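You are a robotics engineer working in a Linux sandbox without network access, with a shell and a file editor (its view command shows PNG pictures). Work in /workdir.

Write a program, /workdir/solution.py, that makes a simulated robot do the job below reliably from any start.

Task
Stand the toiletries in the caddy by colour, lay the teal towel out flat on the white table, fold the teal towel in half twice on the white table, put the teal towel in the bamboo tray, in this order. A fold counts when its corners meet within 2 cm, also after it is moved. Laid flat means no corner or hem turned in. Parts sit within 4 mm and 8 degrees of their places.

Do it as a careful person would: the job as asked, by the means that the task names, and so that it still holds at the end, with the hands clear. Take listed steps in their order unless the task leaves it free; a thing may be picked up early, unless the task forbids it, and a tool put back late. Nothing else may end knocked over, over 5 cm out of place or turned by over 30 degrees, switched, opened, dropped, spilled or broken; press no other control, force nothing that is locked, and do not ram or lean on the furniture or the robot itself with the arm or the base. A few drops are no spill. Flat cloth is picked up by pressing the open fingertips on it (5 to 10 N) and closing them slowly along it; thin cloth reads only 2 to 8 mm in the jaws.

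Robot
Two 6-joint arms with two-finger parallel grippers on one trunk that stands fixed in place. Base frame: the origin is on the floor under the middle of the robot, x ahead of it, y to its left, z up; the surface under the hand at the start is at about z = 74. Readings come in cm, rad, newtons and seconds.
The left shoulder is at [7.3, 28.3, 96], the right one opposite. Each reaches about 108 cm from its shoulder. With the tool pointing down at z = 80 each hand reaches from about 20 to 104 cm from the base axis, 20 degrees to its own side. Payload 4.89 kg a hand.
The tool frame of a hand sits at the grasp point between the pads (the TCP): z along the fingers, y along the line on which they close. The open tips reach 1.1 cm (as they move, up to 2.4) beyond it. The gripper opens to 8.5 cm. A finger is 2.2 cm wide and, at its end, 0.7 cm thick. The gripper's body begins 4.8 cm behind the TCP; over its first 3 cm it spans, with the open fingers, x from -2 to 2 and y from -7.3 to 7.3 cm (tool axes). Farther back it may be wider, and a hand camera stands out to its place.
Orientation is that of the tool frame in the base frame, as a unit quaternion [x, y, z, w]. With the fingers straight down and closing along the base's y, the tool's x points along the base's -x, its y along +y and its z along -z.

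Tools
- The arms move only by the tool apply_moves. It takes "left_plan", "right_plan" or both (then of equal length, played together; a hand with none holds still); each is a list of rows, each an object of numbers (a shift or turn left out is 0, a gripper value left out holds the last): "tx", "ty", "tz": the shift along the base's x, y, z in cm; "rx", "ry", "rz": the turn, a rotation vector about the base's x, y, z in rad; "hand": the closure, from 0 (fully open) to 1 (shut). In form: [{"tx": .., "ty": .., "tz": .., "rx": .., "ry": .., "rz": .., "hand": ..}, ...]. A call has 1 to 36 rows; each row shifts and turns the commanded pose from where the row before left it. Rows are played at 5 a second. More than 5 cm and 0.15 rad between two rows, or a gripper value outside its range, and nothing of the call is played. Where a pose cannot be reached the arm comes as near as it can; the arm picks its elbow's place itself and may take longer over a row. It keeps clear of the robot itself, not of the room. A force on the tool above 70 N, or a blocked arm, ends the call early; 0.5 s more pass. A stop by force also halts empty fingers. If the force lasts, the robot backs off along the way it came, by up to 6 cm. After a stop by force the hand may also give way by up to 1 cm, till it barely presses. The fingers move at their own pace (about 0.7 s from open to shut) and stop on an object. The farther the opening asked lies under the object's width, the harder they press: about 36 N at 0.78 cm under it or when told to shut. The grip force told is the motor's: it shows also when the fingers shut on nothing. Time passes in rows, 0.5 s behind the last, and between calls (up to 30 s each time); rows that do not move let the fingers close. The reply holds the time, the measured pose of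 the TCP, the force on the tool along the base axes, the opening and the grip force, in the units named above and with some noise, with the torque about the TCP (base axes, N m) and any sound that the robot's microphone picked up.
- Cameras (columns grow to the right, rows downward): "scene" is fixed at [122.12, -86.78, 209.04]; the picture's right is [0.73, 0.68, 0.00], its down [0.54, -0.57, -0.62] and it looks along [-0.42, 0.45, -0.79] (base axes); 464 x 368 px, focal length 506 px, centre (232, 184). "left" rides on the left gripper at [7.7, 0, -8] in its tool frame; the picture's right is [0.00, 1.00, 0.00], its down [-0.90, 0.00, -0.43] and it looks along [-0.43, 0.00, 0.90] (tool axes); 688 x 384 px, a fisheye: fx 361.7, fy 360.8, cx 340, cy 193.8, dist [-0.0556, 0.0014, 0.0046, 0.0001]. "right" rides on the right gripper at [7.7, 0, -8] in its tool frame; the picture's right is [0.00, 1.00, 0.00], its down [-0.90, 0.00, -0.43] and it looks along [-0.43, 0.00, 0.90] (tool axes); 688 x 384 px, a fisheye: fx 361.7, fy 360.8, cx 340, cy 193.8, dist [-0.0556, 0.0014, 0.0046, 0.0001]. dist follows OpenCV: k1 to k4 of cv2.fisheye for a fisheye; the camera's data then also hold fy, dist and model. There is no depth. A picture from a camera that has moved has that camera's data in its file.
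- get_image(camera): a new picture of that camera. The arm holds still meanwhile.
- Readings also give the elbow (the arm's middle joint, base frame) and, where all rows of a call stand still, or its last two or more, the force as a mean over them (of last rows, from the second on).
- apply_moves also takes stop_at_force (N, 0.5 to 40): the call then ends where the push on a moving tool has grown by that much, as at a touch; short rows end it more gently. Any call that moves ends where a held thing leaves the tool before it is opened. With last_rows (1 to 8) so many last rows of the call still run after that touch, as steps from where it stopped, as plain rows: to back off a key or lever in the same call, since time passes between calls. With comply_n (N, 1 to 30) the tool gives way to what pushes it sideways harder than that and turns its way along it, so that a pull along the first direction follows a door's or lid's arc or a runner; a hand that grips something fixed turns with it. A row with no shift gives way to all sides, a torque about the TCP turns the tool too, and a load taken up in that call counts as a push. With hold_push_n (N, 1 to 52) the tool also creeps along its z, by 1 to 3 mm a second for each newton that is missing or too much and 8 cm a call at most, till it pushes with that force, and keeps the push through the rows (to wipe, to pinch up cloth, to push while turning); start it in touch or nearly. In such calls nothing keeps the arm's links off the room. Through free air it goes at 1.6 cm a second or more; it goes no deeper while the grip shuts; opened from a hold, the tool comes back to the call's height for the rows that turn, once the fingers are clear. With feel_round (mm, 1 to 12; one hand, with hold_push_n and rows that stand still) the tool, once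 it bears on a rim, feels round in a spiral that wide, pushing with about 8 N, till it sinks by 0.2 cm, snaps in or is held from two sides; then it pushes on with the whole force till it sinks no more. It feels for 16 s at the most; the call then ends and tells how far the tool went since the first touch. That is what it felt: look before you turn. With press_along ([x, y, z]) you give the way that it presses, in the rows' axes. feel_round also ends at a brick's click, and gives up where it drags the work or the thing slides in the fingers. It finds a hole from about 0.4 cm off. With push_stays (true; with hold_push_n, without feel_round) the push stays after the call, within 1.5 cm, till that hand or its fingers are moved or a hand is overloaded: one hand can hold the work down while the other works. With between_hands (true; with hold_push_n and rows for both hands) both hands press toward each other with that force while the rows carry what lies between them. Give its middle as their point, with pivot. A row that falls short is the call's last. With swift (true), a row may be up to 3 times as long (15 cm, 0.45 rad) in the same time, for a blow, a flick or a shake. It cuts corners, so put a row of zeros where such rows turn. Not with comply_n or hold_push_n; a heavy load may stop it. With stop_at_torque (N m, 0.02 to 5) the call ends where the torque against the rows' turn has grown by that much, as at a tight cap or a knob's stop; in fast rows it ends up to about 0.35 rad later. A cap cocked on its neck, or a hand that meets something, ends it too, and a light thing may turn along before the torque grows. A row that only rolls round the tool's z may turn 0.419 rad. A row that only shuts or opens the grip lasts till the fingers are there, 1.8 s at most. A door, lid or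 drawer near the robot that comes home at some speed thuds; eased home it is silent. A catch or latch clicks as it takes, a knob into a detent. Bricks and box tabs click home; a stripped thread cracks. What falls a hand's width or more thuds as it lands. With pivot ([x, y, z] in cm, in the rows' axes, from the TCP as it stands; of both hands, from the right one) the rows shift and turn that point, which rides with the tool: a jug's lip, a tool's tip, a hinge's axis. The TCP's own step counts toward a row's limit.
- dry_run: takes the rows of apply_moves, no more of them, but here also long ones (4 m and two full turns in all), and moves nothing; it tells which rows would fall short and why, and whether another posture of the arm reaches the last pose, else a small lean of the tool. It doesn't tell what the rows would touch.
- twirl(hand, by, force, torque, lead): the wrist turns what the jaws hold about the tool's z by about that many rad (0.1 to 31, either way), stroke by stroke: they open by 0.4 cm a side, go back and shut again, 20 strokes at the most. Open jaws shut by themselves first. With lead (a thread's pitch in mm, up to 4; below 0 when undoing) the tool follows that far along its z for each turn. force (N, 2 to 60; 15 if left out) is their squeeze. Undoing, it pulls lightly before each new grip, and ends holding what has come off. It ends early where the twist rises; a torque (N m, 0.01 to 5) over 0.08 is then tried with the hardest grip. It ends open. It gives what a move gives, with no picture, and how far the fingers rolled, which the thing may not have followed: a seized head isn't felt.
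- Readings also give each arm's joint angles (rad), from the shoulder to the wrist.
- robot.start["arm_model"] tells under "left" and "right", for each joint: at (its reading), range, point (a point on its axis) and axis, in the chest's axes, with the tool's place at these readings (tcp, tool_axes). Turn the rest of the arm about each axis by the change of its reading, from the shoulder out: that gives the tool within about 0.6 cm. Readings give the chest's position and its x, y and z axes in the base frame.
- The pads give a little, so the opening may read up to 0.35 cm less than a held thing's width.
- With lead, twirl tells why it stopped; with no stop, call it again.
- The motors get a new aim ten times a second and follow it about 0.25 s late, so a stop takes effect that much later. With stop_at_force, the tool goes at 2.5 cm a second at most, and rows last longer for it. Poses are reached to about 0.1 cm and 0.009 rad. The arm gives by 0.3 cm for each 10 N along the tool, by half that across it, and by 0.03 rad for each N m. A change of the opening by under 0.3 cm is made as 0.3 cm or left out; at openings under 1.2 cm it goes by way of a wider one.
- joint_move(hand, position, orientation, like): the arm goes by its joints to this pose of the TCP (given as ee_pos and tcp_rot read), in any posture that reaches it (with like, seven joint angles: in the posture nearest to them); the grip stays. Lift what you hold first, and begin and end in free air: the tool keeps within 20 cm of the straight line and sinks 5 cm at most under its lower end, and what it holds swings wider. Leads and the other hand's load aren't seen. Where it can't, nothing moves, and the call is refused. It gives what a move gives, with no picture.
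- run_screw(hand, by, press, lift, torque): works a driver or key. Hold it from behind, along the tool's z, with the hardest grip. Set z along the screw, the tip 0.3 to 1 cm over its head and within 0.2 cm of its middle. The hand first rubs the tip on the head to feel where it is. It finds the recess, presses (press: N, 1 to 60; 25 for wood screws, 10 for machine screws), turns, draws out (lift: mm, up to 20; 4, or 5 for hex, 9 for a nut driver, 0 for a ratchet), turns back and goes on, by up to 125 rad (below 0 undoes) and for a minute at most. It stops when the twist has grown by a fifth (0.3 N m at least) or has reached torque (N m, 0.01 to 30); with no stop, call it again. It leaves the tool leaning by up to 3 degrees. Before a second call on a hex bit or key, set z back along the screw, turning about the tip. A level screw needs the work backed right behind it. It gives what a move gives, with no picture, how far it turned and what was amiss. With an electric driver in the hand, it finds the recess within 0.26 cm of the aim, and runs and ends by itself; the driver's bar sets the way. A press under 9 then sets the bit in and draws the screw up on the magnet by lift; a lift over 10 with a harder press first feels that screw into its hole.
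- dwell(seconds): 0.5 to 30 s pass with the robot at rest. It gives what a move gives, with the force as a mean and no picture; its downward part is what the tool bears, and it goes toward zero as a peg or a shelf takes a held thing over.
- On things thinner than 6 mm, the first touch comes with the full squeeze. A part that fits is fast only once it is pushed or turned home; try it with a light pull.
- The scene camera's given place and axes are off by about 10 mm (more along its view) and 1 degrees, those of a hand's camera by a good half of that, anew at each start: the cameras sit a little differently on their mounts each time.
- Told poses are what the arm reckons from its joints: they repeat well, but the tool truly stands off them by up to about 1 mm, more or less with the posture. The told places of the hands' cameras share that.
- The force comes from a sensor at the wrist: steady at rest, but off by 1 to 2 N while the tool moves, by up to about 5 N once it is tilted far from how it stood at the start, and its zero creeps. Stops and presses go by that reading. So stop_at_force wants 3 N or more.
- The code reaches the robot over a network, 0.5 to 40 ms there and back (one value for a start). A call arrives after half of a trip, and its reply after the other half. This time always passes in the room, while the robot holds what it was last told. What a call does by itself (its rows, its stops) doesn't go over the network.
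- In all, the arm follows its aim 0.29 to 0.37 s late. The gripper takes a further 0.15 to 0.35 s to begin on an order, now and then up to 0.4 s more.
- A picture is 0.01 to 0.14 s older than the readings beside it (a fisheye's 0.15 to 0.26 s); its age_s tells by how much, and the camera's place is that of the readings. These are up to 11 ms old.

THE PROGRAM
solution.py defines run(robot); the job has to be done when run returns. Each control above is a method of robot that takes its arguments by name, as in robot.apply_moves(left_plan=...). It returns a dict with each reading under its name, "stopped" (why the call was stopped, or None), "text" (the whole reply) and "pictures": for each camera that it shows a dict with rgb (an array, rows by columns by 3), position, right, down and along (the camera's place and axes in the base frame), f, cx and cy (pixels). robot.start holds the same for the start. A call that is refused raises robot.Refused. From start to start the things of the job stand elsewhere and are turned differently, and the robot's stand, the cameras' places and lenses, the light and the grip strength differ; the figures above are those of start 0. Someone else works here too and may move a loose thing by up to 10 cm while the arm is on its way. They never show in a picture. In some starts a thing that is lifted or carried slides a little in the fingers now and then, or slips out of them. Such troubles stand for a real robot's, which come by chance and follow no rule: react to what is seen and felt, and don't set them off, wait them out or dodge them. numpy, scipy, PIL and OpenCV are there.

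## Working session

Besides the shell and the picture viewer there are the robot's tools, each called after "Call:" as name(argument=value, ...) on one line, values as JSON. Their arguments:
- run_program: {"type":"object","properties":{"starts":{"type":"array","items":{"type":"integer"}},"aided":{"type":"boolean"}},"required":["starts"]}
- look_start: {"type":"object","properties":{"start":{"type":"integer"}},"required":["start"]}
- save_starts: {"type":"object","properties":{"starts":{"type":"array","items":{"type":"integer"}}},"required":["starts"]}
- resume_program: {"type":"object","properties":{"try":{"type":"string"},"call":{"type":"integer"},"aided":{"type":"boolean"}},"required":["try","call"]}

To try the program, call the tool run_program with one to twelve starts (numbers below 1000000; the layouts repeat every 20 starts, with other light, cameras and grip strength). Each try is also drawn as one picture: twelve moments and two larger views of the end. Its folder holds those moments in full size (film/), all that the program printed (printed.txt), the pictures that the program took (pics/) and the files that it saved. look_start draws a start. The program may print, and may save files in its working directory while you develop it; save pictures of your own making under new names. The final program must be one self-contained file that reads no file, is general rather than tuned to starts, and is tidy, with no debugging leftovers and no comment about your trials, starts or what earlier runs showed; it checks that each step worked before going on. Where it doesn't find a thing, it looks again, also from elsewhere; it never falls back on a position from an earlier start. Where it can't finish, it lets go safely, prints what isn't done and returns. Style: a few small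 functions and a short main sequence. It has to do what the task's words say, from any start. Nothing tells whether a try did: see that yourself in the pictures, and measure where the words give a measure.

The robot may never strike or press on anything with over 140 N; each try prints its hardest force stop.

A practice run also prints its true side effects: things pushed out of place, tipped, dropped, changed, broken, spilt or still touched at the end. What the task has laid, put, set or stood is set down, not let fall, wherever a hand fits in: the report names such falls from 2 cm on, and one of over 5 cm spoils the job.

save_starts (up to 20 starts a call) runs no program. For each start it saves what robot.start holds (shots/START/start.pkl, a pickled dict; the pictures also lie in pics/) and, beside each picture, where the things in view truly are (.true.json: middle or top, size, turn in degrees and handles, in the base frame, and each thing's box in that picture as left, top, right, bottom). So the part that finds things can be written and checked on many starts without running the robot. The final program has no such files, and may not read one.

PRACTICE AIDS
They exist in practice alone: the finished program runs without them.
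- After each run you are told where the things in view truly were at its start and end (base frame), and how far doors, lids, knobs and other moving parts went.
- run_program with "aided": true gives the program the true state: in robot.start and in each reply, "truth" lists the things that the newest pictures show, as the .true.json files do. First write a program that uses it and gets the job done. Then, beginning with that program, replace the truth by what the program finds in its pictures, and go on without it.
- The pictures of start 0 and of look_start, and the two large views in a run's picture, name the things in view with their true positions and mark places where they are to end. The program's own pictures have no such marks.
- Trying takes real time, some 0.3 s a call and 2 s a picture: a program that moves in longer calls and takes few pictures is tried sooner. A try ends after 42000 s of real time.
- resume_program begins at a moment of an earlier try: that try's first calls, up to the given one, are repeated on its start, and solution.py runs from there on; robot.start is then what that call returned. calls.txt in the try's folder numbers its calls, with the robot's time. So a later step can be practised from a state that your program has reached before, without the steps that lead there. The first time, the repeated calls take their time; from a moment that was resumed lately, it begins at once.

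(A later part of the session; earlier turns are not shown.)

Call:
run_program(starts=[0,1,2,3,4,5,6,7,8,9,10,11], aided=true)

```text
start 0: the program ran to its end; ended at 46 s after 36 calls; force stops 0; side effects: none; picture: runs/006_start0/film.png
truly, at the start (base frame, cm): caddy middle [53.5, 26.5, 75.8], turned -87.0 degrees; shampoo miniature middle [44.2, 26.5, 79.0], turned -8.0 degrees; shower gel miniature middle [38.0, 17.0, 78.6], turned -147.0 degrees; lotion miniature middle [75.9, 38.1, 78.4], turned -94.0 degrees; after-sun miniature middle [61.9, 33.8, 78.2], turned 87.0 degrees; wrapped soap middle [68.6, 44.4, 77.3], turned 148.0 degrees; teal towel middle [53.4, -20.9, 76.0], its own corners [[47.6, -11.0, 74.5], [45.4, -21.9, 74.6], [45.0, -33.8, 74.7], [49.4, -13.0, 79.0]], 28% lying open; white table top [70.0, -10.0, 74.0], turned -90.0 degrees; bamboo tray top [55.0, -47.5, 74.5], turned -90.0 degrees; bamboo tray middle [55.0, -47.5, 75.2], turned -90.0 degrees; round vase middle [95.0, 35.0, 81.6], turned -90.0 degrees
truly, at the end (base frame, cm): caddy middle [53.5, 26.5, 75.8], turned -87.0 degrees; shampoo miniature middle [44.2, 26.5, 79.0], turned -8.0 degrees; shower gel miniature middle [38.0, 17.0, 78.6], turned -147.0 degrees; lotion miniature middle [75.9, 38.1, 78.4], turned -94.0 degrees; after-sun miniature middle [61.9, 33.8, 78.2], turned 87.0 degrees; wrapped soap middle [68.6, 44.4, 77.3], turned 148.0 degrees; teal towel middle [53.4, -20.9, 76.0], its own corners [[47.6, -11.0, 74.5], [45.4, -21.9, 74.6], [45.0, -33.8, 74.7], [49.4, -13.0, 79.0]], 28% lying open; white table top [70.0, -10.0, 74.0], turned -90.0 degrees; bamboo tray top [55.0, -47.5, 74.5], turned -90.0 degrees
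l miniature', 'centre': [38.0, 17.0, 78.6], 'size': [3.2, 3.2, 9.2], 'yaw': -147.0, 'tilt': 0, 'foot_top_z': [74.0, 83.2]}, {'name': 'lotion miniature', 'centre': [75.9, 38.1, 78.4], 'size': [3.0, 3.0, 8.8], 'yaw': -94.0, 'tilt': 0, 'foot_top_z': [74.0, 82.8]}, {'name': 'after-sun miniature', 'centre': [61.9, 33.8, 78.2], 'size': [2.8, 2.8, 8.4], 'yaw': 87.0, 'tilt': 0, 'foot_top_z': [74.0, 82.4]}, {'name': 'wrapped soap', 'centre': [68.6, 44.4, 77.3], 'size': [2.2, 4.8, 6.6], 'yaw': 148.0, 'tilt': 0, 'foot_top_z': [74.0, 80.6]}, {'name': 'teal towel', 'centre': [53.4, -20.9, 76.0], 'corners': [[62.3, -14.1, 75.2], [47.6, -11.0, 74.5], [45.0, -33.8, 74.7], [53.5, -34.4, 74.3]], 'top_z': 79.2, 'own_corners': [[47.6, -11.0, 74.5], [45.4, -21.9, 74.6], [45.0, -33.8, 74.7], [49.4, -13.0, 79.0]], 'lies_open': 0.28}, {'name': 'white table', 'top': [70.0, -10.0, 74.0], 'size': [118.0, 68.0], 'yaw': -90.0}, {'name': 'bamboo tray', 'top': [55.0, -47.5, 74.5], 'size': [20.6, 27.6], 'yaw': -90.0}, {'name': 'bamboo tray', 'centre': [55.0, -47.5, 75.2], 'size': [22.0, 29.0, 2.4], 'yaw': -90.0, 'tilt': 0, 'foot_top_z': [74.0, 76.4]}, {'name': 'round vase', 'centre': [95.0, 35.0, 81.6], 'size': [11.0, 10.8, 15.2], 'yaw': -90.0, 'tilt': 0, 'foot_top_z': [74.0, 89.2]}], 'pictures': {}}
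cal left [ 60.18  26.5  104.7    0.     0.44] None [ 60.25  26.51 104.68  -0.     0.44]
cal left [49.39 29.57 89.78  2.5   0.44] None [49.38 29.55 89.82  2.5   0.44]
cal left [58.62 26.5  89.78  0.    0.44] None [58.66 26.52 89.79 -0.    0.45]
cal left [52.66 27.37 92.69 -0.8   0.  ] None [ 5.268e+01  2.735e+01  9.265e+01 -8.000e-01  1.000e-02]
cal left [51.37 21.84 89.78 -2.    0.44] None [51.32 21.84 89.82 -2.    0.44]
shampoo miniature left [44.31 26.5  90.31  0.    0.  ] None [44.34 26.51 90.31  0.    0.  ]
shower gel miniature left [38.11 17.   89.91  0.    0.  ] None [38.09 17.01 89.88 -0.    0.  ]
lotion miniature left [80.66 36.88 88.59 -0.25  0.44] None [80.7  36.87 88.61 -0.25  0.45]
after-sun miniature left [62.01 33.8  89.51  0.    0.  ] None [61.92 33.86 89.5   0.    0.  ]
wrapped soap left [72.2  41.05 87.49 -0.75  0.44] None [72.26 40.98 87.45 -0.75  0.45]
cal right [ 47.59  11.3  106.13   1.2   -0.3 ] None [ 47.58  11.35 106.07   1.2   -0.3 ]
cal right [53.72 19.11 94.07  1.6  -0.3 ] None [53.73 19.1  94.11  1.6  -0.3 ]
cal right [56.66 21.58 96.74 -1.    0.44] None [56.71 21.56 96.71 -1.01  0.44]
cal right [53.16 14.86 97.4  -1.6   0.7 ] None [53.14 14.87 97.38 -1.6   0.7 ]

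start 1: the program ran to its end; ended at 42 s after 36 calls; force stops 0; side effects: none; picture: runs/006_start1/film.png
truly, at the start (base frame, cm): caddy middle [34.2, 19.7, 75.8], turned -91.0 degrees; shampoo miniature middle [64.4, 23.7, 79.0], turned 173.0 degrees; shower gel miniature middle [54.0, 11.5, 78.6], turned -138.0 degrees; lotion miniature middle [48.0, 21.2, 78.4], turned 62.0 degrees; after-sun miniature middle [63.2, 41.1, 78.2], turned 49.0 degrees; wrapped soap middle [54.4, 24.6, 77.3], turned 26.0 degrees; teal towel middle [36.4, -13.0, 75.9], its own corners [[33.9, -2.1, 74.5], [28.9, -11.0, 74.5], [25.1, -24.7, 74.6], [38.5, -4.5, 80.1]], 29% lying open; white table top [55.0, -10.0, 74.0], turned -90.0 degrees; bamboo tray top [40.0, -47.5, 74.5], turned -90.0 degrees; round vase middle [80.0, 35.0, 81.6], turned -90.0 degrees; bamboo tray middle [40.0, -47.5, 75.2], turned -90.0 degrees
truly, at the end (base frame, cm): caddy middle [34.2, 19.7, 75.8], turned -91.0 degrees; shampoo miniature middle [64.4, 23.7, 79.0], turned 173.0 degrees; shower gel miniature middle [54.0, 11.5, 78.6], turned -138.0 degrees; lotion miniature middle [48.0, 21.2, 78.4], turned 62.0 degrees; after-sun miniature middle [63.2, 41.1, 78.2], turned 49.0 degrees; wrapped soap middle [54.4, 24.6, 77.3], turned 26.0 degrees; teal towel middle [36.4, -13.0, 75.9], its own corners [[33.9, -2.1, 74.5], [28.9, -11.0, 74.5], [25.1, -24.7, 74.6], [38.5, -4.5, 80.1]], 29% lying open; white table top [55.0, -10.0, 74.0], turned -90.0 degrees; bamboo tray top [40.0, -47.5, 74.5], turned -90.0 degrees; round vase middle [80.0, 35.0, 81.6], turned -90.0 degrees
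wer gel miniature', 'centre': [54.0, 11.5, 78.6], 'size': [3.2, 3.2, 9.2], 'yaw': -138.0, 'tilt': 0, 'foot_top_z': [74.0, 83.2]}, {'name': 'lotion miniature', 'centre': [48.0, 21.2, 78.4], 'size': [3.0, 3.0, 8.8], 'yaw': 62.0, 'tilt': 0, 'foot_top_z': [74.0, 82.8]}, {'name': 'after-sun miniature', 'centre': [63.2, 41.1, 78.2], 'size': [2.8, 2.8, 8.4], 'yaw': 49.0, 'tilt': 0, 'foot_top_z': [74.0, 82.4]}, {'name': 'wrapped soap', 'centre': [54.4, 24.6, 77.3], 'size': [2.2, 4.8, 6.6], 'yaw': 26.0, 'tilt': 0, 'foot_top_z': [74.0, 80.6]}, {'name': 'teal towel', 'centre': [36.4, -13.0, 75.9], 'corners': [[47.8, -9.8, 75.5], [33.9, -2.1, 74.5], [25.1, -24.7, 74.6], [34.0, -25.5, 74.3]], 'top_z': 80.1, 'own_corners': [[33.9, -2.1, 74.5], [28.9, -11.0, 74.5], [25.1, -24.7, 74.6], [38.5, -4.5, 80.1]], 'lies_open': 0.29}, {'name': 'white table', 'top': [55.0, -10.0, 74.0], 'size': [118.0, 68.0], 'yaw': -90.0}, {'name': 'bamboo tray', 'top': [40.0, -47.5, 74.5], 'size': [20.6, 27.6], 'yaw': -90.0}, {'name': 'round vase', 'centre': [80.0, 35.0, 81.6], 'size': [11.0, 10.8, 15.2], 'yaw': -90.0, 'tilt': 0, 'foot_top_z': [74.0, 89.2]}, {'name': 'bamboo tray', 'centre': [40.0, -47.5, 75.2], 'size': [22.0, 29.0, 2.4], 'yaw': -90.0, 'tilt': 0, 'foot_top_z': [74.0, 76.4]}], 'pictures': {}}
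cal left [ 40.88  19.7  104.7    0.     0.44] None [ 40.92  19.7  104.74  -0.     0.44]
cal left [32.07 24.36 89.78  2.    0.44] None [32.07 24.31 89.69  2.    0.44]
cal left [39.32 19.7  89.78  0.    0.44] None [39.37 19.74 89.88 -0.    0.44]
cal left [33.36 20.57 92.69 -0.8   0.  ] None [33.34 20.56 92.7  -0.8   0.  ]
cal left [32.07 15.04 89.78 -2.    0.44] None [32.03 15.01 89.78 -2.    0.44]
shampoo miniature left [64.51 23.7  90.31  0.    0.  ] None [64.51 23.74 90.32  0.   -0.  ]
shower gel miniature left [54.11 11.5  89.91  0.    0.  ] None [ 5.416e+01  1.148e+01  8.989e+01  0.000e+00 -1.000e-02]
lotion miniature left [52.92 21.2  88.59  0.    0.44] None [52.87 21.2  88.58  0.    0.44]
after-sun miniature left [64.92 39.49 89.26 -0.75  0.2 ] None [64.93 39.52 89.24 -0.75  0.2 ]
wrapped soap left [59.32 24.6  87.49  0.    0.44] None [59.31 24.54 87.57  0.    0.44]
cal right [ 31.61  13.04 109.68   1.2    0.  ] None [ 31.61  13.01 109.59   1.2   -0.  ]
cal right [34.26 17.5  95.52  1.6   0.  ] None [34.32 17.56 95.5   1.6   0.  ]
cal right [40.05 19.7  96.74  0.    0.44] None [40.02 19.73 96.78  0.    0.44]
cal right [33.86  8.06 97.4  -1.6   0.7 ] None [33.83  7.99 97.42 -1.61  0.7 ]

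start 2: the program ran to its end; ended at 41 s after 36 calls; force stops 0; side effects: none; picture: runs/006_start2/film.png
truly, at the start (base frame, cm): caddy middle [44.2, 20.3, 75.8], turned 98.0 degrees; shampoo miniature middle [65.4, 16.1, 79.0], turned -45.0 degrees; shower gel miniature middle [70.0, 40.9, 78.6], turned 157.0 degrees; lotion miniature middle [46.0, 39.8, 78.4], turned 160.0 degrees; after-sun miniature middle [63.5, 31.2, 78.2], turned -31.0 degrees; wrapped soap middle [69.6, 24.4, 77.3], turned 23.0 degrees; teal towel middle [48.5, -7.3, 76.1], its own corners [[44.6, 4.2, 74.6], [40.4, -5.2, 74.6], [39.0, -21.0, 74.3], [48.9, 1.2, 80.0]], 27% lying open; white table top [65.0, -5.0, 74.0], turned -90.0 degrees; bamboo tray top [50.0, -42.5, 74.5], turned -90.0 degrees; round vase middle [90.0, 40.0, 81.6], turned -90.0 degrees
truly, at the end (base frame, cm): caddy middle [44.2, 20.3, 75.8], turned 98.0 degrees; shampoo miniature middle [65.4, 16.1, 79.0], turned -45.0 degrees; shower gel miniature middle [70.0, 40.9, 78.6], turned 157.0 degrees; lotion miniature middle [46.0, 39.8, 78.4], turned 160.0 degrees; after-sun miniature middle [63.5, 31.2, 78.2], turned -31.0 degrees; wrapped soap middle [69.6, 24.4, 77.3], turned 23.0 degrees; teal towel middle [48.5, -7.3, 76.1], its own corners [[44.6, 4.2, 74.6], [40.4, -5.2, 74.6], [39.0, -21.0, 74.3], [48.9, 1.2, 80.0]], 27% lying open; white table top [65.0, -5.0, 74.0], turned -90.0 degrees; bamboo tray top [50.0, -42.5, 74.5], turned -90.0 degrees; round vase middle [90.0, 40.0, 81.6], turned -90.0 degrees
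ampoo miniature', 'centre': [65.4, 16.1, 79.0], 'size': [3.6, 3.6, 10.0], 'yaw': -45.0, 'tilt': 0, 'foot_top_z': [74.0, 84.0]}, {'name': 'shower gel miniature', 'centre': [70.0, 40.9, 78.6], 'size': [3.2, 3.2, 9.2], 'yaw': 157.0, 'tilt': 0, 'foot_top_z': [74.0, 83.2]}, {'name': 'lotion miniature', 'centre': [46.0, 39.8, 78.4], 'size': [3.0, 3.0, 8.8], 'yaw': 160.0, 'tilt': 0, 'foot_top_z': [74.0, 82.8]}, {'name': 'after-sun miniature', 'centre': [63.5, 31.2, 78.2], 'size': [2.8, 2.8, 8.4], 'yaw': -31.0, 'tilt': 0, 'foot_top_z': [74.0, 82.4]}, {'name': 'wrapped soap', 'centre': [69.6, 24.4, 77.3], 'size': [2.2, 4.8, 6.6], 'yaw': 23.0, 'tilt': 0, 'foot_top_z': [74.0, 80.6]}, {'name': 'teal towel', 'centre': [48.5, -7.3, 76.1], 'corners': [[60.1, -4.1, 74.3], [44.6, 4.2, 74.6], [38.4, -19.4, 74.9], [39.0, -21.0, 74.3]], 'top_z': 80.0, 'own_corners': [[44.6, 4.2, 74.6], [40.4, -5.2, 74.6], [39.0, -21.0, 74.3], [48.9, 1.2, 80.0]], 'lies_open': 0.27}, {'name': 'white table', 'top': [65.0, -5.0, 74.0], 'size': [118.0, 68.0], 'yaw': -90.0}, {'name': 'bamboo tray', 'top': [50.0, -42.5, 74.5], 'size': [20.6, 27.6], 'yaw': -90.0}, {'name': 'round vase', 'centre': [90.0, 40.0, 81.6], 'size': [11.0, 10.8, 15.2], 'yaw': -90.0, 'tilt': 0, 'foot_top_z': [74.0, 89.2]}], 'pictures': {}}
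cal left [ 50.88  20.3  104.7    0.     0.44] None [ 50.84  20.31 104.72   0.     0.44]
cal left [42.07 24.96 89.78  2.    0.44] None [42.09 24.99 89.82  2.    0.44]
cal left [49.32 20.3  89.78  0.    0.44] None [49.36 20.33 89.87 -0.    0.44]
cal left [43.36 21.17 92.69 -0.8   0.  ] None [43.35 21.08 92.66 -0.8   0.  ]
cal left [42.07 15.64 89.78 -2.    0.44] None [42.09 15.72 89.76 -2.    0.44]
shampoo miniature left [65.51 16.1  90.31  0.    0.  ] None [65.49 16.1  90.33 -0.    0.  ]
shower gel miniature left [70.11 40.9  89.91  0.    0.  ] None [ 7.006e+01  4.096e+01  8.999e+01 -1.000e-02 -0.000e+00]
lotion miniature left [50.92 39.8  88.59  0.    0.44] None [50.95 39.71 88.5   0.    0.44]
after-sun miniature left [63.61 31.2  89.51  0.    0.  ] None [63.59 31.17 89.54 -0.    0.  ]
wrapped soap left [74.52 24.4  87.49  0.    0.44] None [74.5  24.43 87.45 -0.    0.44]
cal right [ 41.61  13.64 109.68   1.2    0.  ] None [ 41.55  13.72 109.67   1.2    0.  ]
cal right [44.26 18.1  95.52  1.6   0.  ] None [44.26 17.99 95.51  1.6   0.  ]
cal right [49.33 17.5  96.74 -0.5   0.44] None [49.36 17.51 96.73 -0.5   0.44]
cal right [43.86  8.66 97.4  -1.6   0.7 ] None [43.88  8.57 97.45 -1.6   0.7 ]

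start 3: the program ran to its end; ended at 45 s after 36 calls; force stops 0; side effects: none; picture: runs/006_start3/film.png
truly, at the start (base frame, cm): caddy middle [31.3, 33.1, 75.8], turned -94.0 degrees; shampoo miniature middle [39.9, 31.1, 79.0], turned 78.0 degrees; shower gel miniature middle [39.6, 21.0, 78.6], turned -76.0 degrees; lotion miniature middle [44.7, 41.4, 78.4], turned 16.0 degrees; after-sun miniature middle [60.2, 23.8, 78.2], turned -50.0 degrees; wrapped soap middle [46.5, 34.1, 77.3], turned 143.0 degrees; teal towel middle [36.4, -10.7, 76.0], its own corners [[33.3, 0.6, 74.5], [28.5, -8.8, 74.7], [24.1, -21.8, 74.7], [37.1, -2.4, 79.8]], 30% lying open; white table top [55.0, -5.0, 74.0], turned -90.0 degrees; bamboo tray top [40.0, -42.5, 74.5], turned -90.0 degrees; round vase middle [80.0, 40.0, 81.6], turned -90.0 degrees
truly, at the end (base frame, cm): caddy middle [31.3, 33.1, 75.8], turned -94.0 degrees; shampoo miniature middle [39.9, 31.1, 79.0], turned 78.0 degrees; shower gel miniature middle [39.6, 21.0, 78.6], turned -76.0 degrees; lotion miniature middle [44.7, 41.4, 78.4], turned 16.0 degrees; after-sun miniature middle [60.2, 23.8, 78.2], turned -50.0 degrees; wrapped soap middle [46.5, 34.1, 77.3], turned 143.0 degrees; teal towel middle [36.4, -10.7, 76.0], its own corners [[33.3, 0.6, 74.5], [28.5, -8.8, 74.7], [24.1, -21.8, 74.7], [37.1, -2.4, 79.8]], 30% lying open; white table top [55.0, -5.0, 74.0], turned -90.0 degrees; bamboo tray top [40.0, -42.5, 74.5], turned -90.0 degrees; round vase middle [80.0, 40.0, 81.6], turned -90.0 degrees
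31.1, 79.0], 'size': [3.6, 3.6, 10.0], 'yaw': 78.0, 'tilt': 0, 'foot_top_z': [74.0, 84.0]}, {'name': 'shower gel miniature', 'centre': [39.6, 21.0, 78.6], 'size': [3.2, 3.2, 9.2], 'yaw': -76.0, 'tilt': 0, 'foot_top_z': [74.0, 83.2]}, {'name': 'lotion miniature', 'centre': [44.7, 41.4, 78.4], 'size': [3.0, 3.0, 8.8], 'yaw': 16.0, 'tilt': 0, 'foot_top_z': [74.0, 82.8]}, {'name': 'after-sun miniature', 'centre': [60.2, 23.8, 78.2], 'size': [2.8, 2.8, 8.4], 'yaw': -50.0, 'tilt': 0, 'foot_top_z': [74.0, 82.4]}, {'name': 'wrapped soap', 'centre': [46.5, 34.1, 77.3], 'size': [2.2, 4.8, 6.6], 'yaw': 143.0, 'tilt': 0, 'foot_top_z': [74.0, 80.6]}, {'name': 'teal towel', 'centre': [36.4, -10.7, 76.0], 'corners': [[48.4, -8.0, 74.7], [33.3, 0.6, 74.5], [24.1, -21.8, 74.7], [32.5, -23.2, 74.3]], 'top_z': 79.8, 'own_corners': [[33.3, 0.6, 74.5], [28.5, -8.8, 74.7], [24.1, -21.8, 74.7], [37.1, -2.4, 79.8]], 'lies_open': 0.3}, {'name': 'white table', 'top': [55.0, -5.0, 74.0], 'size': [118.0, 68.0], 'yaw': -90.0}, {'name': 'bamboo tray', 'top': [40.0, -42.5, 74.5], 'size': [20.6, 27.6], 'yaw': -90.0}, {'name': 'round vase', 'centre': [80.0, 40.0, 81.6], 'size': [11.0, 10.8, 15.2], 'yaw': -90.0, 'tilt': 0, 'foot_top_z': [74.0, 89.2]}], 'pictures': {}}
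cal left [ 37.98  33.1  104.7    0.     0.44] None [ 38.    33.13 104.67   0.     0.44]
cal left [31.66 38.21 89.78  1.5   0.44] None [31.62 38.2  89.83  1.5   0.44]
cal left [36.42 33.1  89.78  0.    0.44] None [36.5  33.07 89.87 -0.    0.44]
cal left [30.46 33.97 92.69 -0.8   0.  ] None [30.42 33.97 92.64 -0.8  -0.  ]
cal left [29.17 28.44 89.78 -2.    0.44] None [29.17 28.46 89.81 -2.    0.44]
shampoo miniature left [40.01 31.1  90.31  0.    0.  ] None [4.000e+01 3.112e+01 9.031e+01 1.000e-02 0.000e+00]
shower gel miniature left [39.71 21.   89.91  0.    0.  ] None [3.973e+01 2.097e+01 8.989e+01 1.000e-02 0.000e+00]
lotion miniature left [49.62 41.4  88.59  0.    0.44] None [4.955e+01 4.146e+01 8.860e+01 1.000e-02 4.400e-01]
after-sun miniature left [60.31 23.8  89.51  0.    0.  ] None [60.34 23.75 89.5   0.    0.  ]
wrapped soap left [51.42 34.1  87.49  0.    0.44] None [51.38 34.14 87.53  0.    0.44]
cal right [ 32.22  26.01 109.68   1.7    0.  ] None [ 32.26  25.88 109.72   1.7    0.  ]
cal right [31.52 25.71 94.07  1.6  -0.3 ] None [31.43 25.74 94.05  1.6  -0.3 ]
cal right [36.97 31.65 96.74 -0.25  0.44] None [36.93 31.68 96.72 -0.25  0.44]
cal right [30.96 21.46 97.4  -1.6   0.7 ] None [31.03 21.43 97.42 -1.6   0.7 ]

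start 4: the program ran to its end; ended at 43 s after 36 calls; force stops 0; side effects: none; picture: runs/006_start4/film.png
truly, at the start (base frame, cm): caddy middle [41.0, 23.0, 75.8], turned -84.0 degrees; shampoo miniature middle [50.6, 24.9, 79.0], turned 84.0 degrees; shower gel miniature middle [69.5, 36.3, 78.6], turned -133.0 degrees; lotion miniature middle [51.5, 35.2, 78.4], turned -39.0 degrees; after-sun miniature middle [59.5, 21.6, 78.2], turned -32.0 degrees; wrapped soap middle [51.9, 12.2, 77.3], turned -174.0 degrees; teal towel middle [47.0, -18.6, 76.1], its own corners [[42.8, -7.1, 74.6], [38.8, -16.7, 74.7], [35.0, -29.1, 74.3], [47.4, -10.4, 80.0]], 28% lying open; white table top [65.0, -10.0, 74.0], turned -90.0 degrees; bamboo tray top [50.0, -47.5, 74.5], turned -90.0 degrees; bamboo tray middle [50.0, -47.5, 75.2], turned -90.0 degrees
truly, at the end (base frame, cm): caddy middle [41.0, 23.0, 75.8], turned -84.0 degrees; shampoo miniature middle [50.6, 24.9, 79.0], turned 84.0 degrees; shower gel miniature middle [69.5, 36.3, 78.6], turned -133.0 degrees; lotion miniature middle [51.5, 35.2, 78.4], turned -39.0 degrees; after-sun miniature middle [59.5, 21.6, 78.2], turned -32.0 degrees; wrapped soap middle [51.9, 12.2, 77.3], turned -174.0 degrees; teal towel middle [47.0, -18.6, 76.1], its own corners [[42.8, -7.1, 74.6], [38.8, -16.7, 74.7], [35.0, -29.1, 74.3], [47.4, -10.4, 80.0]], 28% lying open; white table top [65.0, -10.0, 74.0], turned -90.0 degrees; bamboo tray top [50.0, -47.5, 74.5], turned -90.0 degrees; round vase middle [90.0, 35.0, 81.6], turned -90.0 degrees
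ture', 'centre': [50.6, 24.9, 79.0], 'size': [3.6, 3.6, 10.0], 'yaw': 84.0, 'tilt': 0, 'foot_top_z': [74.0, 84.0]}, {'name': 'shower gel miniature', 'centre': [69.5, 36.3, 78.6], 'size': [3.2, 3.2, 9.2], 'yaw': -133.0, 'tilt': 0, 'foot_top_z': [74.0, 83.2]}, {'name': 'lotion miniature', 'centre': [51.5, 35.2, 78.4], 'size': [3.0, 3.0, 8.8], 'yaw': -39.0, 'tilt': 0, 'foot_top_z': [74.0, 82.8]}, {'name': 'after-sun miniature', 'centre': [59.5, 21.6, 78.2], 'size': [2.8, 2.8, 8.4], 'yaw': -32.0, 'tilt': 0, 'foot_top_z': [74.0, 82.4]}, {'name': 'wrapped soap', 'centre': [51.9, 12.2, 77.3], 'size': [2.2, 4.8, 6.6], 'yaw': -174.0, 'tilt': 0, 'foot_top_z': [74.0, 80.6]}, {'name': 'teal towel', 'centre': [47.0, -18.6, 76.1], 'corners': [[58.6, -15.3, 75.7], [42.8, -7.1, 74.6], [35.0, -29.1, 74.3], [50.5, -27.8, 74.3]], 'top_z': 80.0, 'own_corners': [[42.8, -7.1, 74.6], [38.8, -16.7, 74.7], [35.0, -29.1, 74.3], [47.4, -10.4, 80.0]], 'lies_open': 0.28}, {'name': 'white table', 'top': [65.0, -10.0, 74.0], 'size': [118.0, 68.0], 'yaw': -90.0}, {'name': 'bamboo tray', 'top': [50.0, -47.5, 74.5], 'size': [20.6, 27.6], 'yaw': -90.0}, {'name': 'bamboo tray', 'centre': [50.0, -47.5, 75.2], 'size': [22.0, 29.0, 2.4], 'yaw': -90.0, 'tilt': 0, 'foot_top_z': [74.0, 76.4]}], 'pictures': {}}
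cal left [ 47.68  23.   104.7    0.     0.44] None [ 47.63  23.04 104.64  -0.     0.44]
cal left [38.87 27.66 89.78  2.    0.44] None [38.88 27.61 89.76  2.    0.44]
cal left [46.12 23.   89.78  0.    0.44] None [46.16 23.04 89.77  0.    0.44]
cal left [40.16 23.87 92.69 -0.8   0.  ] None [40.18 23.86 92.69 -0.8   0.  ]
cal left [38.87 18.34 89.78 -2.    0.44] None [38.81 18.3  89.82 -2.    0.44]
shampoo miniature left [50.71 24.9  90.31  0.    0.  ] None [50.79 24.98 90.34 -0.   -0.  ]
shower gel miniature left [69.61 36.3  89.91  0.    0.  ] None [69.66 36.34 89.86 -0.    0.  ]
lotion miniature left [56.42 35.2  88.59  0.    0.44] None [56.3  35.15 88.62 -0.    0.44]
after-sun miniature left [59.61 21.6  89.51  0.    0.  ] None [ 5.961e+01  2.153e+01  8.948e+01 -0.000e+00  1.000e-02]
wrapped soap left [56.82 12.2  87.49  0.    0.44] None [56.81 12.25 87.48  0.    0.44]
cal right [ 38.41  16.34 109.68   1.2    0.  ] None [ 38.4   16.39 109.68   1.2    0.  ]
cal right [41.06 20.8  95.52  1.6   0.  ] None [41.11 20.79 95.51  1.6   0.  ]
cal right [46.13 20.2  96.74 -0.5   0.44] None [46.15 20.12 96.73 -0.5   0.44]
cal right [40.66 11.36 97.4  -1.6   0.7 ] None [40.68 11.38 97.45 -1.6   0.7 ]

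start 5: the program ran to its end; ended at 50 s after 36 calls; force stops 0; side effects: none; picture: runs/006_start5/film.png
truly, at the start (base frame, cm): caddy middle [35.0, 43.9, 75.8], turned 94.0 degrees; shampoo miniature middle [67.6, 22.5, 79.0], turned 2.0 degrees; shower gel miniature middle [46.1, 42.3, 78.6], turned 76.0 degrees; lotion miniature middle [68.8, 33.3, 78.4], turned 47.0 degrees; after-sun miniature middle [34.2, 21.8, 78.2], turned -118.0 degrees; wrapped soap middle [50.1, 28.1, 77.3], turned -76.0 degrees; teal towel middle [42.5, 1.6, 76.1], its own corners [[38.6, 12.2, 74.6], [34.6, 2.1, 74.4], [31.9, -9.2, 74.7], [44.8, 8.0, 78.4]], 28% lying open; white table top [60.0, 0.0, 74.0], turned -90.0 degrees; bamboo tray top [45.0, -37.5, 74.5], turned -90.0 degrees; bamboo tray middle [45.0, -37.5, 75.2], turned -90.0 degrees; round vase middle [85.0, 45.0, 81.6], turned -90.0 degrees
truly, at the end (base frame, cm): caddy middle [35.0, 43.9, 75.8], turned 94.0 degrees; shampoo miniature middle [67.6, 22.5, 79.0], turned 2.0 degrees; shower gel miniature middle [46.1, 42.3, 78.6], turned 76.0 degrees; lotion miniature middle [68.8, 33.3, 78.4], turned 47.0 degrees; after-sun miniature middle [34.2, 21.8, 78.2], turned -118.0 degrees; wrapped soap middle [50.1, 28.1, 77.3], turned -76.0 degrees; teal towel middle [42.5, 1.6, 76.1], its own corners [[38.6, 12.2, 74.6], [34.6, 2.1, 74.4], [31.9, -9.2, 74.7], [44.8, 8.0, 78.4]], 28% lying open; white table top [60.0, 0.0, 74.0], turned -90.0 degrees; bamboo tray top [45.0, -37.5, 74.5], turned -90.0 degrees; round vase middle [85.0, 45.0, 81.6], turned -90.0 degrees
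ame': 'shower gel miniature', 'centre': [46.1, 42.3, 78.6], 'size': [3.2, 3.2, 9.2], 'yaw': 76.0, 'tilt': 0, 'foot_top_z': [74.0, 83.2]}, {'name': 'lotion miniature', 'centre': [68.8, 33.3, 78.4], 'size': [3.0, 3.0, 8.8], 'yaw': 47.0, 'tilt': 0, 'foot_top_z': [74.0, 82.8]}, {'name': 'after-sun miniature', 'centre': [34.2, 21.8, 78.2], 'size': [2.8, 2.8, 8.4], 'yaw': -118.0, 'tilt': 0, 'foot_top_z': [74.0, 82.4]}, {'name': 'wrapped soap', 'centre': [50.1, 28.1, 77.3], 'size': [2.2, 4.8, 6.6], 'yaw': -76.0, 'tilt': 0, 'foot_top_z': [74.0, 80.6]}, {'name': 'teal towel', 'centre': [42.5, 1.6, 76.1], 'corners': [[51.1, 8.2, 76.1], [38.6, 12.2, 74.6], [31.9, -9.2, 74.7], [48.4, -6.6, 74.3]], 'top_z': 80.7, 'own_corners': [[38.6, 12.2, 74.6], [34.6, 2.1, 74.4], [31.9, -9.2, 74.7], [44.8, 8.0, 78.4]], 'lies_open': 0.28}, {'name': 'white table', 'top': [60.0, 0.0, 74.0], 'size': [118.0, 68.0], 'yaw': -90.0}, {'name': 'bamboo tray', 'top': [45.0, -37.5, 74.5], 'size': [20.6, 27.6], 'yaw': -90.0}, {'name': 'bamboo tray', 'centre': [45.0, -37.5, 75.2], 'size': [22.0, 29.0, 2.4], 'yaw': -90.0, 'tilt': 0, 'foot_top_z': [74.0, 76.4]}, {'name': 'round vase', 'centre': [85.0, 45.0, 81.6], 'size': [11.0, 10.8, 15.2], 'yaw': -90.0, 'tilt': 0, 'foot_top_z': [74.0, 89.2]}], 'pictures': {}}
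cal left [ 41.68  43.9  104.7    0.     0.44] None [ 41.6   43.9  104.71   0.     0.44]
cal left [31.78 47.89 89.78  2.25  0.44] None [31.85 47.85 89.74  2.25  0.44]
cal left [40.12 43.9  89.78  0.    0.44] None [40.12 43.92 89.75 -0.    0.44]
cal left [34.16 44.77 92.69 -0.8   0.  ] None [34.24 44.75 92.69 -0.8  -0.  ]
cal left [32.87 39.24 89.78 -2.    0.44] None [32.78 39.29 89.81 -2.    0.44]
shampoo miniature left [67.71 22.5  90.31  0.    0.  ] None [67.73 22.46 90.3   0.   -0.  ]
shower gel miniature left [46.21 42.3  89.91  0.    0.  ] None [ 4.626e+01  4.229e+01  8.986e+01  0.000e+00 -1.000e-02]
lotion miniature left [73.72 33.3  88.59  0.    0.44] None [73.66 33.45 88.58 -0.    0.44]
after-sun miniature left [34.31 21.8  89.51  0.    0.  ] None [34.27 21.81 89.49  0.   -0.  ]
wrapped soap left [55.02 28.1  87.49  0.    0.44] None [55.03 28.09 87.53  0.    0.44]
cal right [ 33.03  27.71 106.13   1.45  -0.3 ] None [ 33.05  27.74 106.18   1.45  -0.3 ]
cal right [37.04 36.79 94.07  1.85 -0.3 ] None [37.07 36.85 94.03  1.85 -0.3 ]
cal right [39.28 39.91 96.74 -0.75  0.44] None [39.19 39.83 96.68 -0.75  0.44]
cal right [34.66 32.26 97.4  -1.6   0.7 ] None [34.78 32.26 97.44 -1.6   0.7 ]

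start 6: the program ran to its end; ended at 47 s after 36 calls; force stops 0; side effects: none; picture: runs/006_start6/film.png
truly, at the start (base frame, cm): caddy middle [43.4, 41.5, 75.8], turned -6.0 degrees; shampoo miniature middle [71.9, 42.3, 79.0], turned -62.0 degrees; shower gel miniature middle [57.1, 26.4, 78.6], turned 105.0 degrees; lotion miniature middle [35.6, 30.7, 78.4], turned -48.0 degrees; after-sun miniature middle [76.3, 34.6, 78.2], turned -32.0 degrees; wrapped soap middle [63.1, 17.7, 77.3], turned 137.0 degrees; teal towel middle [46.4, -9.3, 76.2], its own corners [[40.9, 0.5, 74.6], [38.8, -10.2, 74.5], [37.9, -21.4, 74.6], [47.3, -2.7, 79.8]], 26% lying open; white table top [60.0, 0.0, 74.0], turned -90.0 degrees; bamboo tray top [45.0, -37.5, 74.5], turned -90.0 degrees; bamboo tray middle [45.0, -37.5, 75.2], turned -90.0 degrees; round vase middle [85.0, 45.0, 81.6], turned -90.0 degrees
truly, at the end (base frame, cm): caddy middle [43.4, 41.5, 75.8], turned -6.0 degrees; shampoo miniature middle [71.9, 42.3, 79.0], turned -62.0 degrees; shower gel miniature middle [57.1, 26.4, 78.6], turned 105.0 degrees; lotion miniature middle [35.6, 30.7, 78.4], turned -48.0 degrees; after-sun miniature middle [76.3, 34.6, 78.2], turned -32.0 degrees; wrapped soap middle [63.1, 17.7, 77.3], turned 137.0 degrees; teal towel middle [46.4, -9.3, 76.2], its own corners [[40.9, 0.5, 74.6], [38.8, -10.2, 74.5], [37.9, -21.4, 74.6], [47.3, -2.7, 79.8]], 26% lying open; white table top [60.0, 0.0, 74.0], turned -90.0 degrees; bamboo tray top [45.0, -37.5, 74.5], turned -90.0 degrees; round vase middle [85.0, 45.0, 81.6], turned -90.0 degrees
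shower gel miniature', 'centre': [57.1, 26.4, 78.6], 'size': [3.2, 3.2, 9.2], 'yaw': 105.0, 'tilt': 0, 'foot_top_z': [74.0, 83.2]}, {'name': 'lotion miniature', 'centre': [35.6, 30.7, 78.4], 'size': [3.0, 3.0, 8.8], 'yaw': -48.0, 'tilt': 0, 'foot_top_z': [74.0, 82.8]}, {'name': 'after-sun miniature', 'centre': [76.3, 34.6, 78.2], 'size': [2.8, 2.8, 8.4], 'yaw': -32.0, 'tilt': 0, 'foot_top_z': [74.0, 82.4]}, {'name': 'wrapped soap', 'centre': [63.1, 17.7, 77.3], 'size': [2.2, 4.8, 6.6], 'yaw': 137.0, 'tilt': 0, 'foot_top_z': [74.0, 80.6]}, {'name': 'teal towel', 'centre': [46.4, -9.3, 76.2], 'corners': [[52.3, -1.5, 76.1], [40.9, 0.5, 74.6], [37.9, -21.4, 74.6], [53.7, -16.3, 74.3]], 'top_z': 81.2, 'own_corners': [[40.9, 0.5, 74.6], [38.8, -10.2, 74.5], [37.9, -21.4, 74.6], [47.3, -2.7, 79.8]], 'lies_open': 0.26}, {'name': 'white table', 'top': [60.0, 0.0, 74.0], 'size': [118.0, 68.0], 'yaw': -90.0}, {'name': 'bamboo tray', 'top': [45.0, -37.5, 74.5], 'size': [20.6, 27.6], 'yaw': -90.0}, {'name': 'bamboo tray', 'centre': [45.0, -37.5, 75.2], 'size': [22.0, 29.0, 2.4], 'yaw': -90.0, 'tilt': 0, 'foot_top_z': [74.0, 76.4]}, {'name': 'round vase', 'centre': [85.0, 45.0, 81.6], 'size': [11.0, 10.8, 15.2], 'yaw': -90.0, 'tilt': 0, 'foot_top_z': [74.0, 89.2]}], 'pictures': {}}
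cal left [ 50.08  41.5  104.7    0.     0.44] None [ 50.09  41.52 104.71   0.     0.44]
cal left [41.27 46.16 89.78  2.    0.44] None [41.23 46.14 89.73  2.    0.45]
cal left [48.52 41.5  89.78  0.    0.44] None [48.54 41.48 89.77 -0.    0.44]
cal left [42.56 42.37 92.69 -0.8   0.  ] None [42.63 42.37 92.77 -0.8  -0.  ]
cal left [41.27 36.84 89.78 -2.    0.44] None [41.23 36.86 89.76 -2.01  0.44]
shampoo miniature left [72.01 42.3  90.31  0.    0.  ] None [72.03 42.29 90.28  0.    0.  ]
shower gel miniature left [57.21 26.4  89.91  0.    0.  ] None [57.23 26.43 89.89  0.    0.  ]
lotion miniature left [40.52 30.7  88.59  0.    0.44] None [40.51 30.64 88.63 -0.    0.44]
after-sun miniature left [76.41 34.6  89.51  0.    0.  ] None [ 7.646e+01  3.464e+01  8.950e+01 -0.000e+00  1.000e-02]
wrapped soap left [68.02 17.7  87.49  0.    0.44] None [67.94 17.7  87.49 -0.    0.44]
cal right [ 37.49  26.3  106.13   1.2   -0.3 ] None [ 37.49  26.31 106.09   1.2   -0.3 ]
cal right [43.62 34.11 94.07  1.6  -0.3 ] None [43.62 34.04 94.09  1.6  -0.3 ]
cal right [45.24 35.95 96.74 -1.25  0.44] None [45.17 35.96 96.72 -1.25  0.44]
cal right [43.06 29.86 97.4  -1.6   0.7 ] None [43.15 29.82 97.44 -1.6   0.7 ]

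start 7: the program ran to its end; ended at 43 s after 36 calls; force stops 0; side effects: none; picture: runs/006_start7/film.png
truly, at the start (base frame, cm): caddy middle [29.0, 18.0, 75.8], turned -79.0 degrees; shampoo miniature middle [42.7, 16.0, 79.0], turned -145.0 degrees; shower gel miniature middle [60.9, 14.6, 78.6], turned 176.0 degrees; lotion miniature middle [54.1, 32.6, 78.4], turned -131.0 degrees; after-sun miniature middle [45.1, 48.3, 78.2], turned -141.0 degrees; wrapped soap middle [67.1, 38.8, 77.3], turned -115.0 degrees; teal towel middle [42.8, -8.0, 76.1], its own corners [[38.9, 2.6, 74.6], [35.0, -7.4, 74.5], [31.5, -17.1, 74.5], [41.9, 0.3, 80.9]], 27% lying open; white table top [55.0, -5.0, 74.0], turned -90.0 degrees; bamboo tray top [40.0, -42.5, 74.5], turned -90.0 degrees; round vase middle [80.0, 40.0, 81.6], turned -90.0 degrees; bamboo tray middle [40.0, -42.5, 75.2], turned -90.0 degrees
truly, at the end (base frame, cm): caddy middle [29.0, 18.0, 75.8], turned -79.0 degrees; shampoo miniature middle [42.7, 16.0, 79.0], turned -145.0 degrees; shower gel miniature middle [60.9, 14.6, 78.6], turned 176.0 degrees; lotion miniature middle [54.1, 32.6, 78.4], turned -131.0 degrees; after-sun miniature middle [45.1, 48.3, 78.2], turned -141.0 degrees; wrapped soap middle [67.1, 38.8, 77.3], turned -115.0 degrees; teal towel middle [42.8, -8.0, 76.1], its own corners [[38.9, 2.6, 74.6], [35.0, -7.4, 74.5], [31.5, -17.1, 74.5], [41.9, 0.3, 80.9]], 27% lying open; white table top [55.0, -5.0, 74.0], turned -90.0 degrees; bamboo tray top [40.0, -42.5, 74.5], turned -90.0 degrees; round vase middle [80.0, 40.0, 81.6], turned -90.0 degrees
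 'centre': [60.9, 14.6, 78.6], 'size': [3.2, 3.2, 9.2], 'yaw': 176.0, 'tilt': 0, 'foot_top_z': [74.0, 83.2]}, {'name': 'lotion miniature', 'centre': [54.1, 32.6, 78.4], 'size': [3.0, 3.0, 8.8], 'yaw': -131.0, 'tilt': 0, 'foot_top_z': [74.0, 82.8]}, {'name': 'after-sun miniature', 'centre': [45.1, 48.3, 78.2], 'size': [2.8, 2.8, 8.4], 'yaw': -141.0, 'tilt': 0, 'foot_top_z': [74.0, 82.4]}, {'name': 'wrapped soap', 'centre': [67.1, 38.8, 77.3], 'size': [2.2, 4.8, 6.6], 'yaw': -115.0, 'tilt': 0, 'foot_top_z': [74.0, 80.6]}, {'name': 'teal towel', 'centre': [42.8, -8.0, 76.1], 'corners': [[53.1, -2.7, 75.9], [38.9, 2.6, 74.6], [31.5, -17.1, 74.5], [48.3, -16.7, 74.3]], 'top_z': 80.9, 'own_corners': [[38.9, 2.6, 74.6], [35.0, -7.4, 74.5], [31.5, -17.1, 74.5], [41.9, 0.3, 80.9]], 'lies_open': 0.27}, {'name': 'white table', 'top': [55.0, -5.0, 74.0], 'size': [118.0, 68.0], 'yaw': -90.0}, {'name': 'bamboo tray', 'top': [40.0, -42.5, 74.5], 'size': [20.6, 27.6], 'yaw': -90.0}, {'name': 'round vase', 'centre': [80.0, 40.0, 81.6], 'size': [11.0, 10.8, 15.2], 'yaw': -90.0, 'tilt': 0, 'foot_top_z': [74.0, 89.2]}, {'name': 'bamboo tray', 'centre': [40.0, -42.5, 75.2], 'size': [22.0, 29.0, 2.4], 'yaw': -90.0, 'tilt': 0, 'foot_top_z': [74.0, 76.4]}], 'pictures': {}}
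cal left [ 35.68  18.   104.7    0.     0.44] None [ 35.72  18.06 104.63   0.     0.44]
cal left [29.36 23.11 89.78  1.5   0.44] None [29.42 23.1  89.79  1.5   0.44]
cal left [34.12 18.   89.78  0.    0.44] None [34.08 17.99 89.77 -0.    0.44]
cal left [28.16 18.87 92.69 -0.8   0.  ] None [28.14 18.95 92.67 -0.8   0.  ]
cal left [26.87 13.34 89.78 -2.    0.44] None [26.9  13.3  89.78 -2.    0.44]
shampoo miniature left [42.81 16.   90.31  0.    0.  ] None [42.82 16.03 90.31  0.    0.  ]
shower gel miniature left [61.01 14.6  89.91  0.    0.  ] None [6.102e+01 1.459e+01 8.993e+01 0.000e+00 1.000e-02]
lotion miniature left [59.02 32.6  88.59  0.    0.44] None [59.02 32.56 88.62  0.    0.44]
after-sun miniature left [47.17 47.17 89.26 -0.5   0.2 ] None [47.22 47.15 89.21 -0.5   0.2 ]
wrapped soap left [69.46 38.8  88.36  0.    0.2 ] None [ 6.939e+01  3.881e+01  8.846e+01 -1.000e-02  1.900e-01]
cal right [ 26.41  11.34 109.68   1.2    0.  ] None [ 26.46  11.39 109.62   1.2    0.  ]
cal right [29.06 15.8  95.52  1.6   0.  ] None [29.13 15.74 95.51  1.6   0.  ]
cal right [34.85 18.   96.74  0.    0.44] None [34.76 18.05 96.81 -0.    0.44]
cal right [28.66  6.36 97.4  -1.6   0.7 ] None [28.67  6.35 97.42 -1.6   0.7 ]

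start 8: the program ran to its end; ended at 48 s after 36 calls; force stops 0; side effects: none; picture: runs/006_start8/film.png
truly, at the start (base frame, cm): caddy middle [35.8, 46.2, 75.8], turned 89.0 degrees; shampoo miniature middle [56.0, 31.4, 79.0], turned -55.0 degrees; shower gel miniature middle [67.6, 39.0, 78.6], turned 170.0 degrees; lotion miniature middle [56.3, 41.3, 78.4], turned 75.0 degrees; after-sun miniature middle [56.5, 21.2, 78.2], turned 27.0 degrees; wrapped soap middle [62.9, 25.0, 77.3], turned 135.0 degrees; teal towel middle [43.8, -6.0, 75.9], its own corners [[42.8, 5.7, 74.6], [36.5, -2.3, 74.8], [29.7, -15.5, 74.4], [46.7, 2.1, 79.3]], 30% lying open; white table top [60.0, 0.0, 74.0], turned -90.0 degrees; bamboo tray top [45.0, -37.5, 74.5], turned -90.0 degrees; round vase middle [85.0, 45.0, 81.6], turned -90.0 degrees
truly, at the end (base frame, cm): caddy middle [35.8, 46.2, 75.8], turned 89.0 degrees; shampoo miniature middle [56.0, 31.4, 79.0], turned -55.0 degrees; shower gel miniature middle [67.6, 39.0, 78.6], turned 170.0 degrees; lotion miniature middle [56.3, 41.3, 78.4], turned 75.0 degrees; after-sun miniature middle [56.5, 21.2, 78.2], turned 27.0 degrees; wrapped soap middle [62.9, 25.0, 77.3], turned 135.0 degrees; teal towel middle [43.8, -6.0, 75.9], its own corners [[42.8, 5.7, 74.6], [36.5, -2.3, 74.8], [29.7, -15.5, 74.4], [46.7, 2.1, 79.3]], 30% lying open; white table top [60.0, 0.0, 74.0], turned -90.0 degrees; bamboo tray top [45.0, -37.5, 74.5], turned -90.0 degrees; round vase middle [85.0, 45.0, 81.6], turned -90.0 degrees
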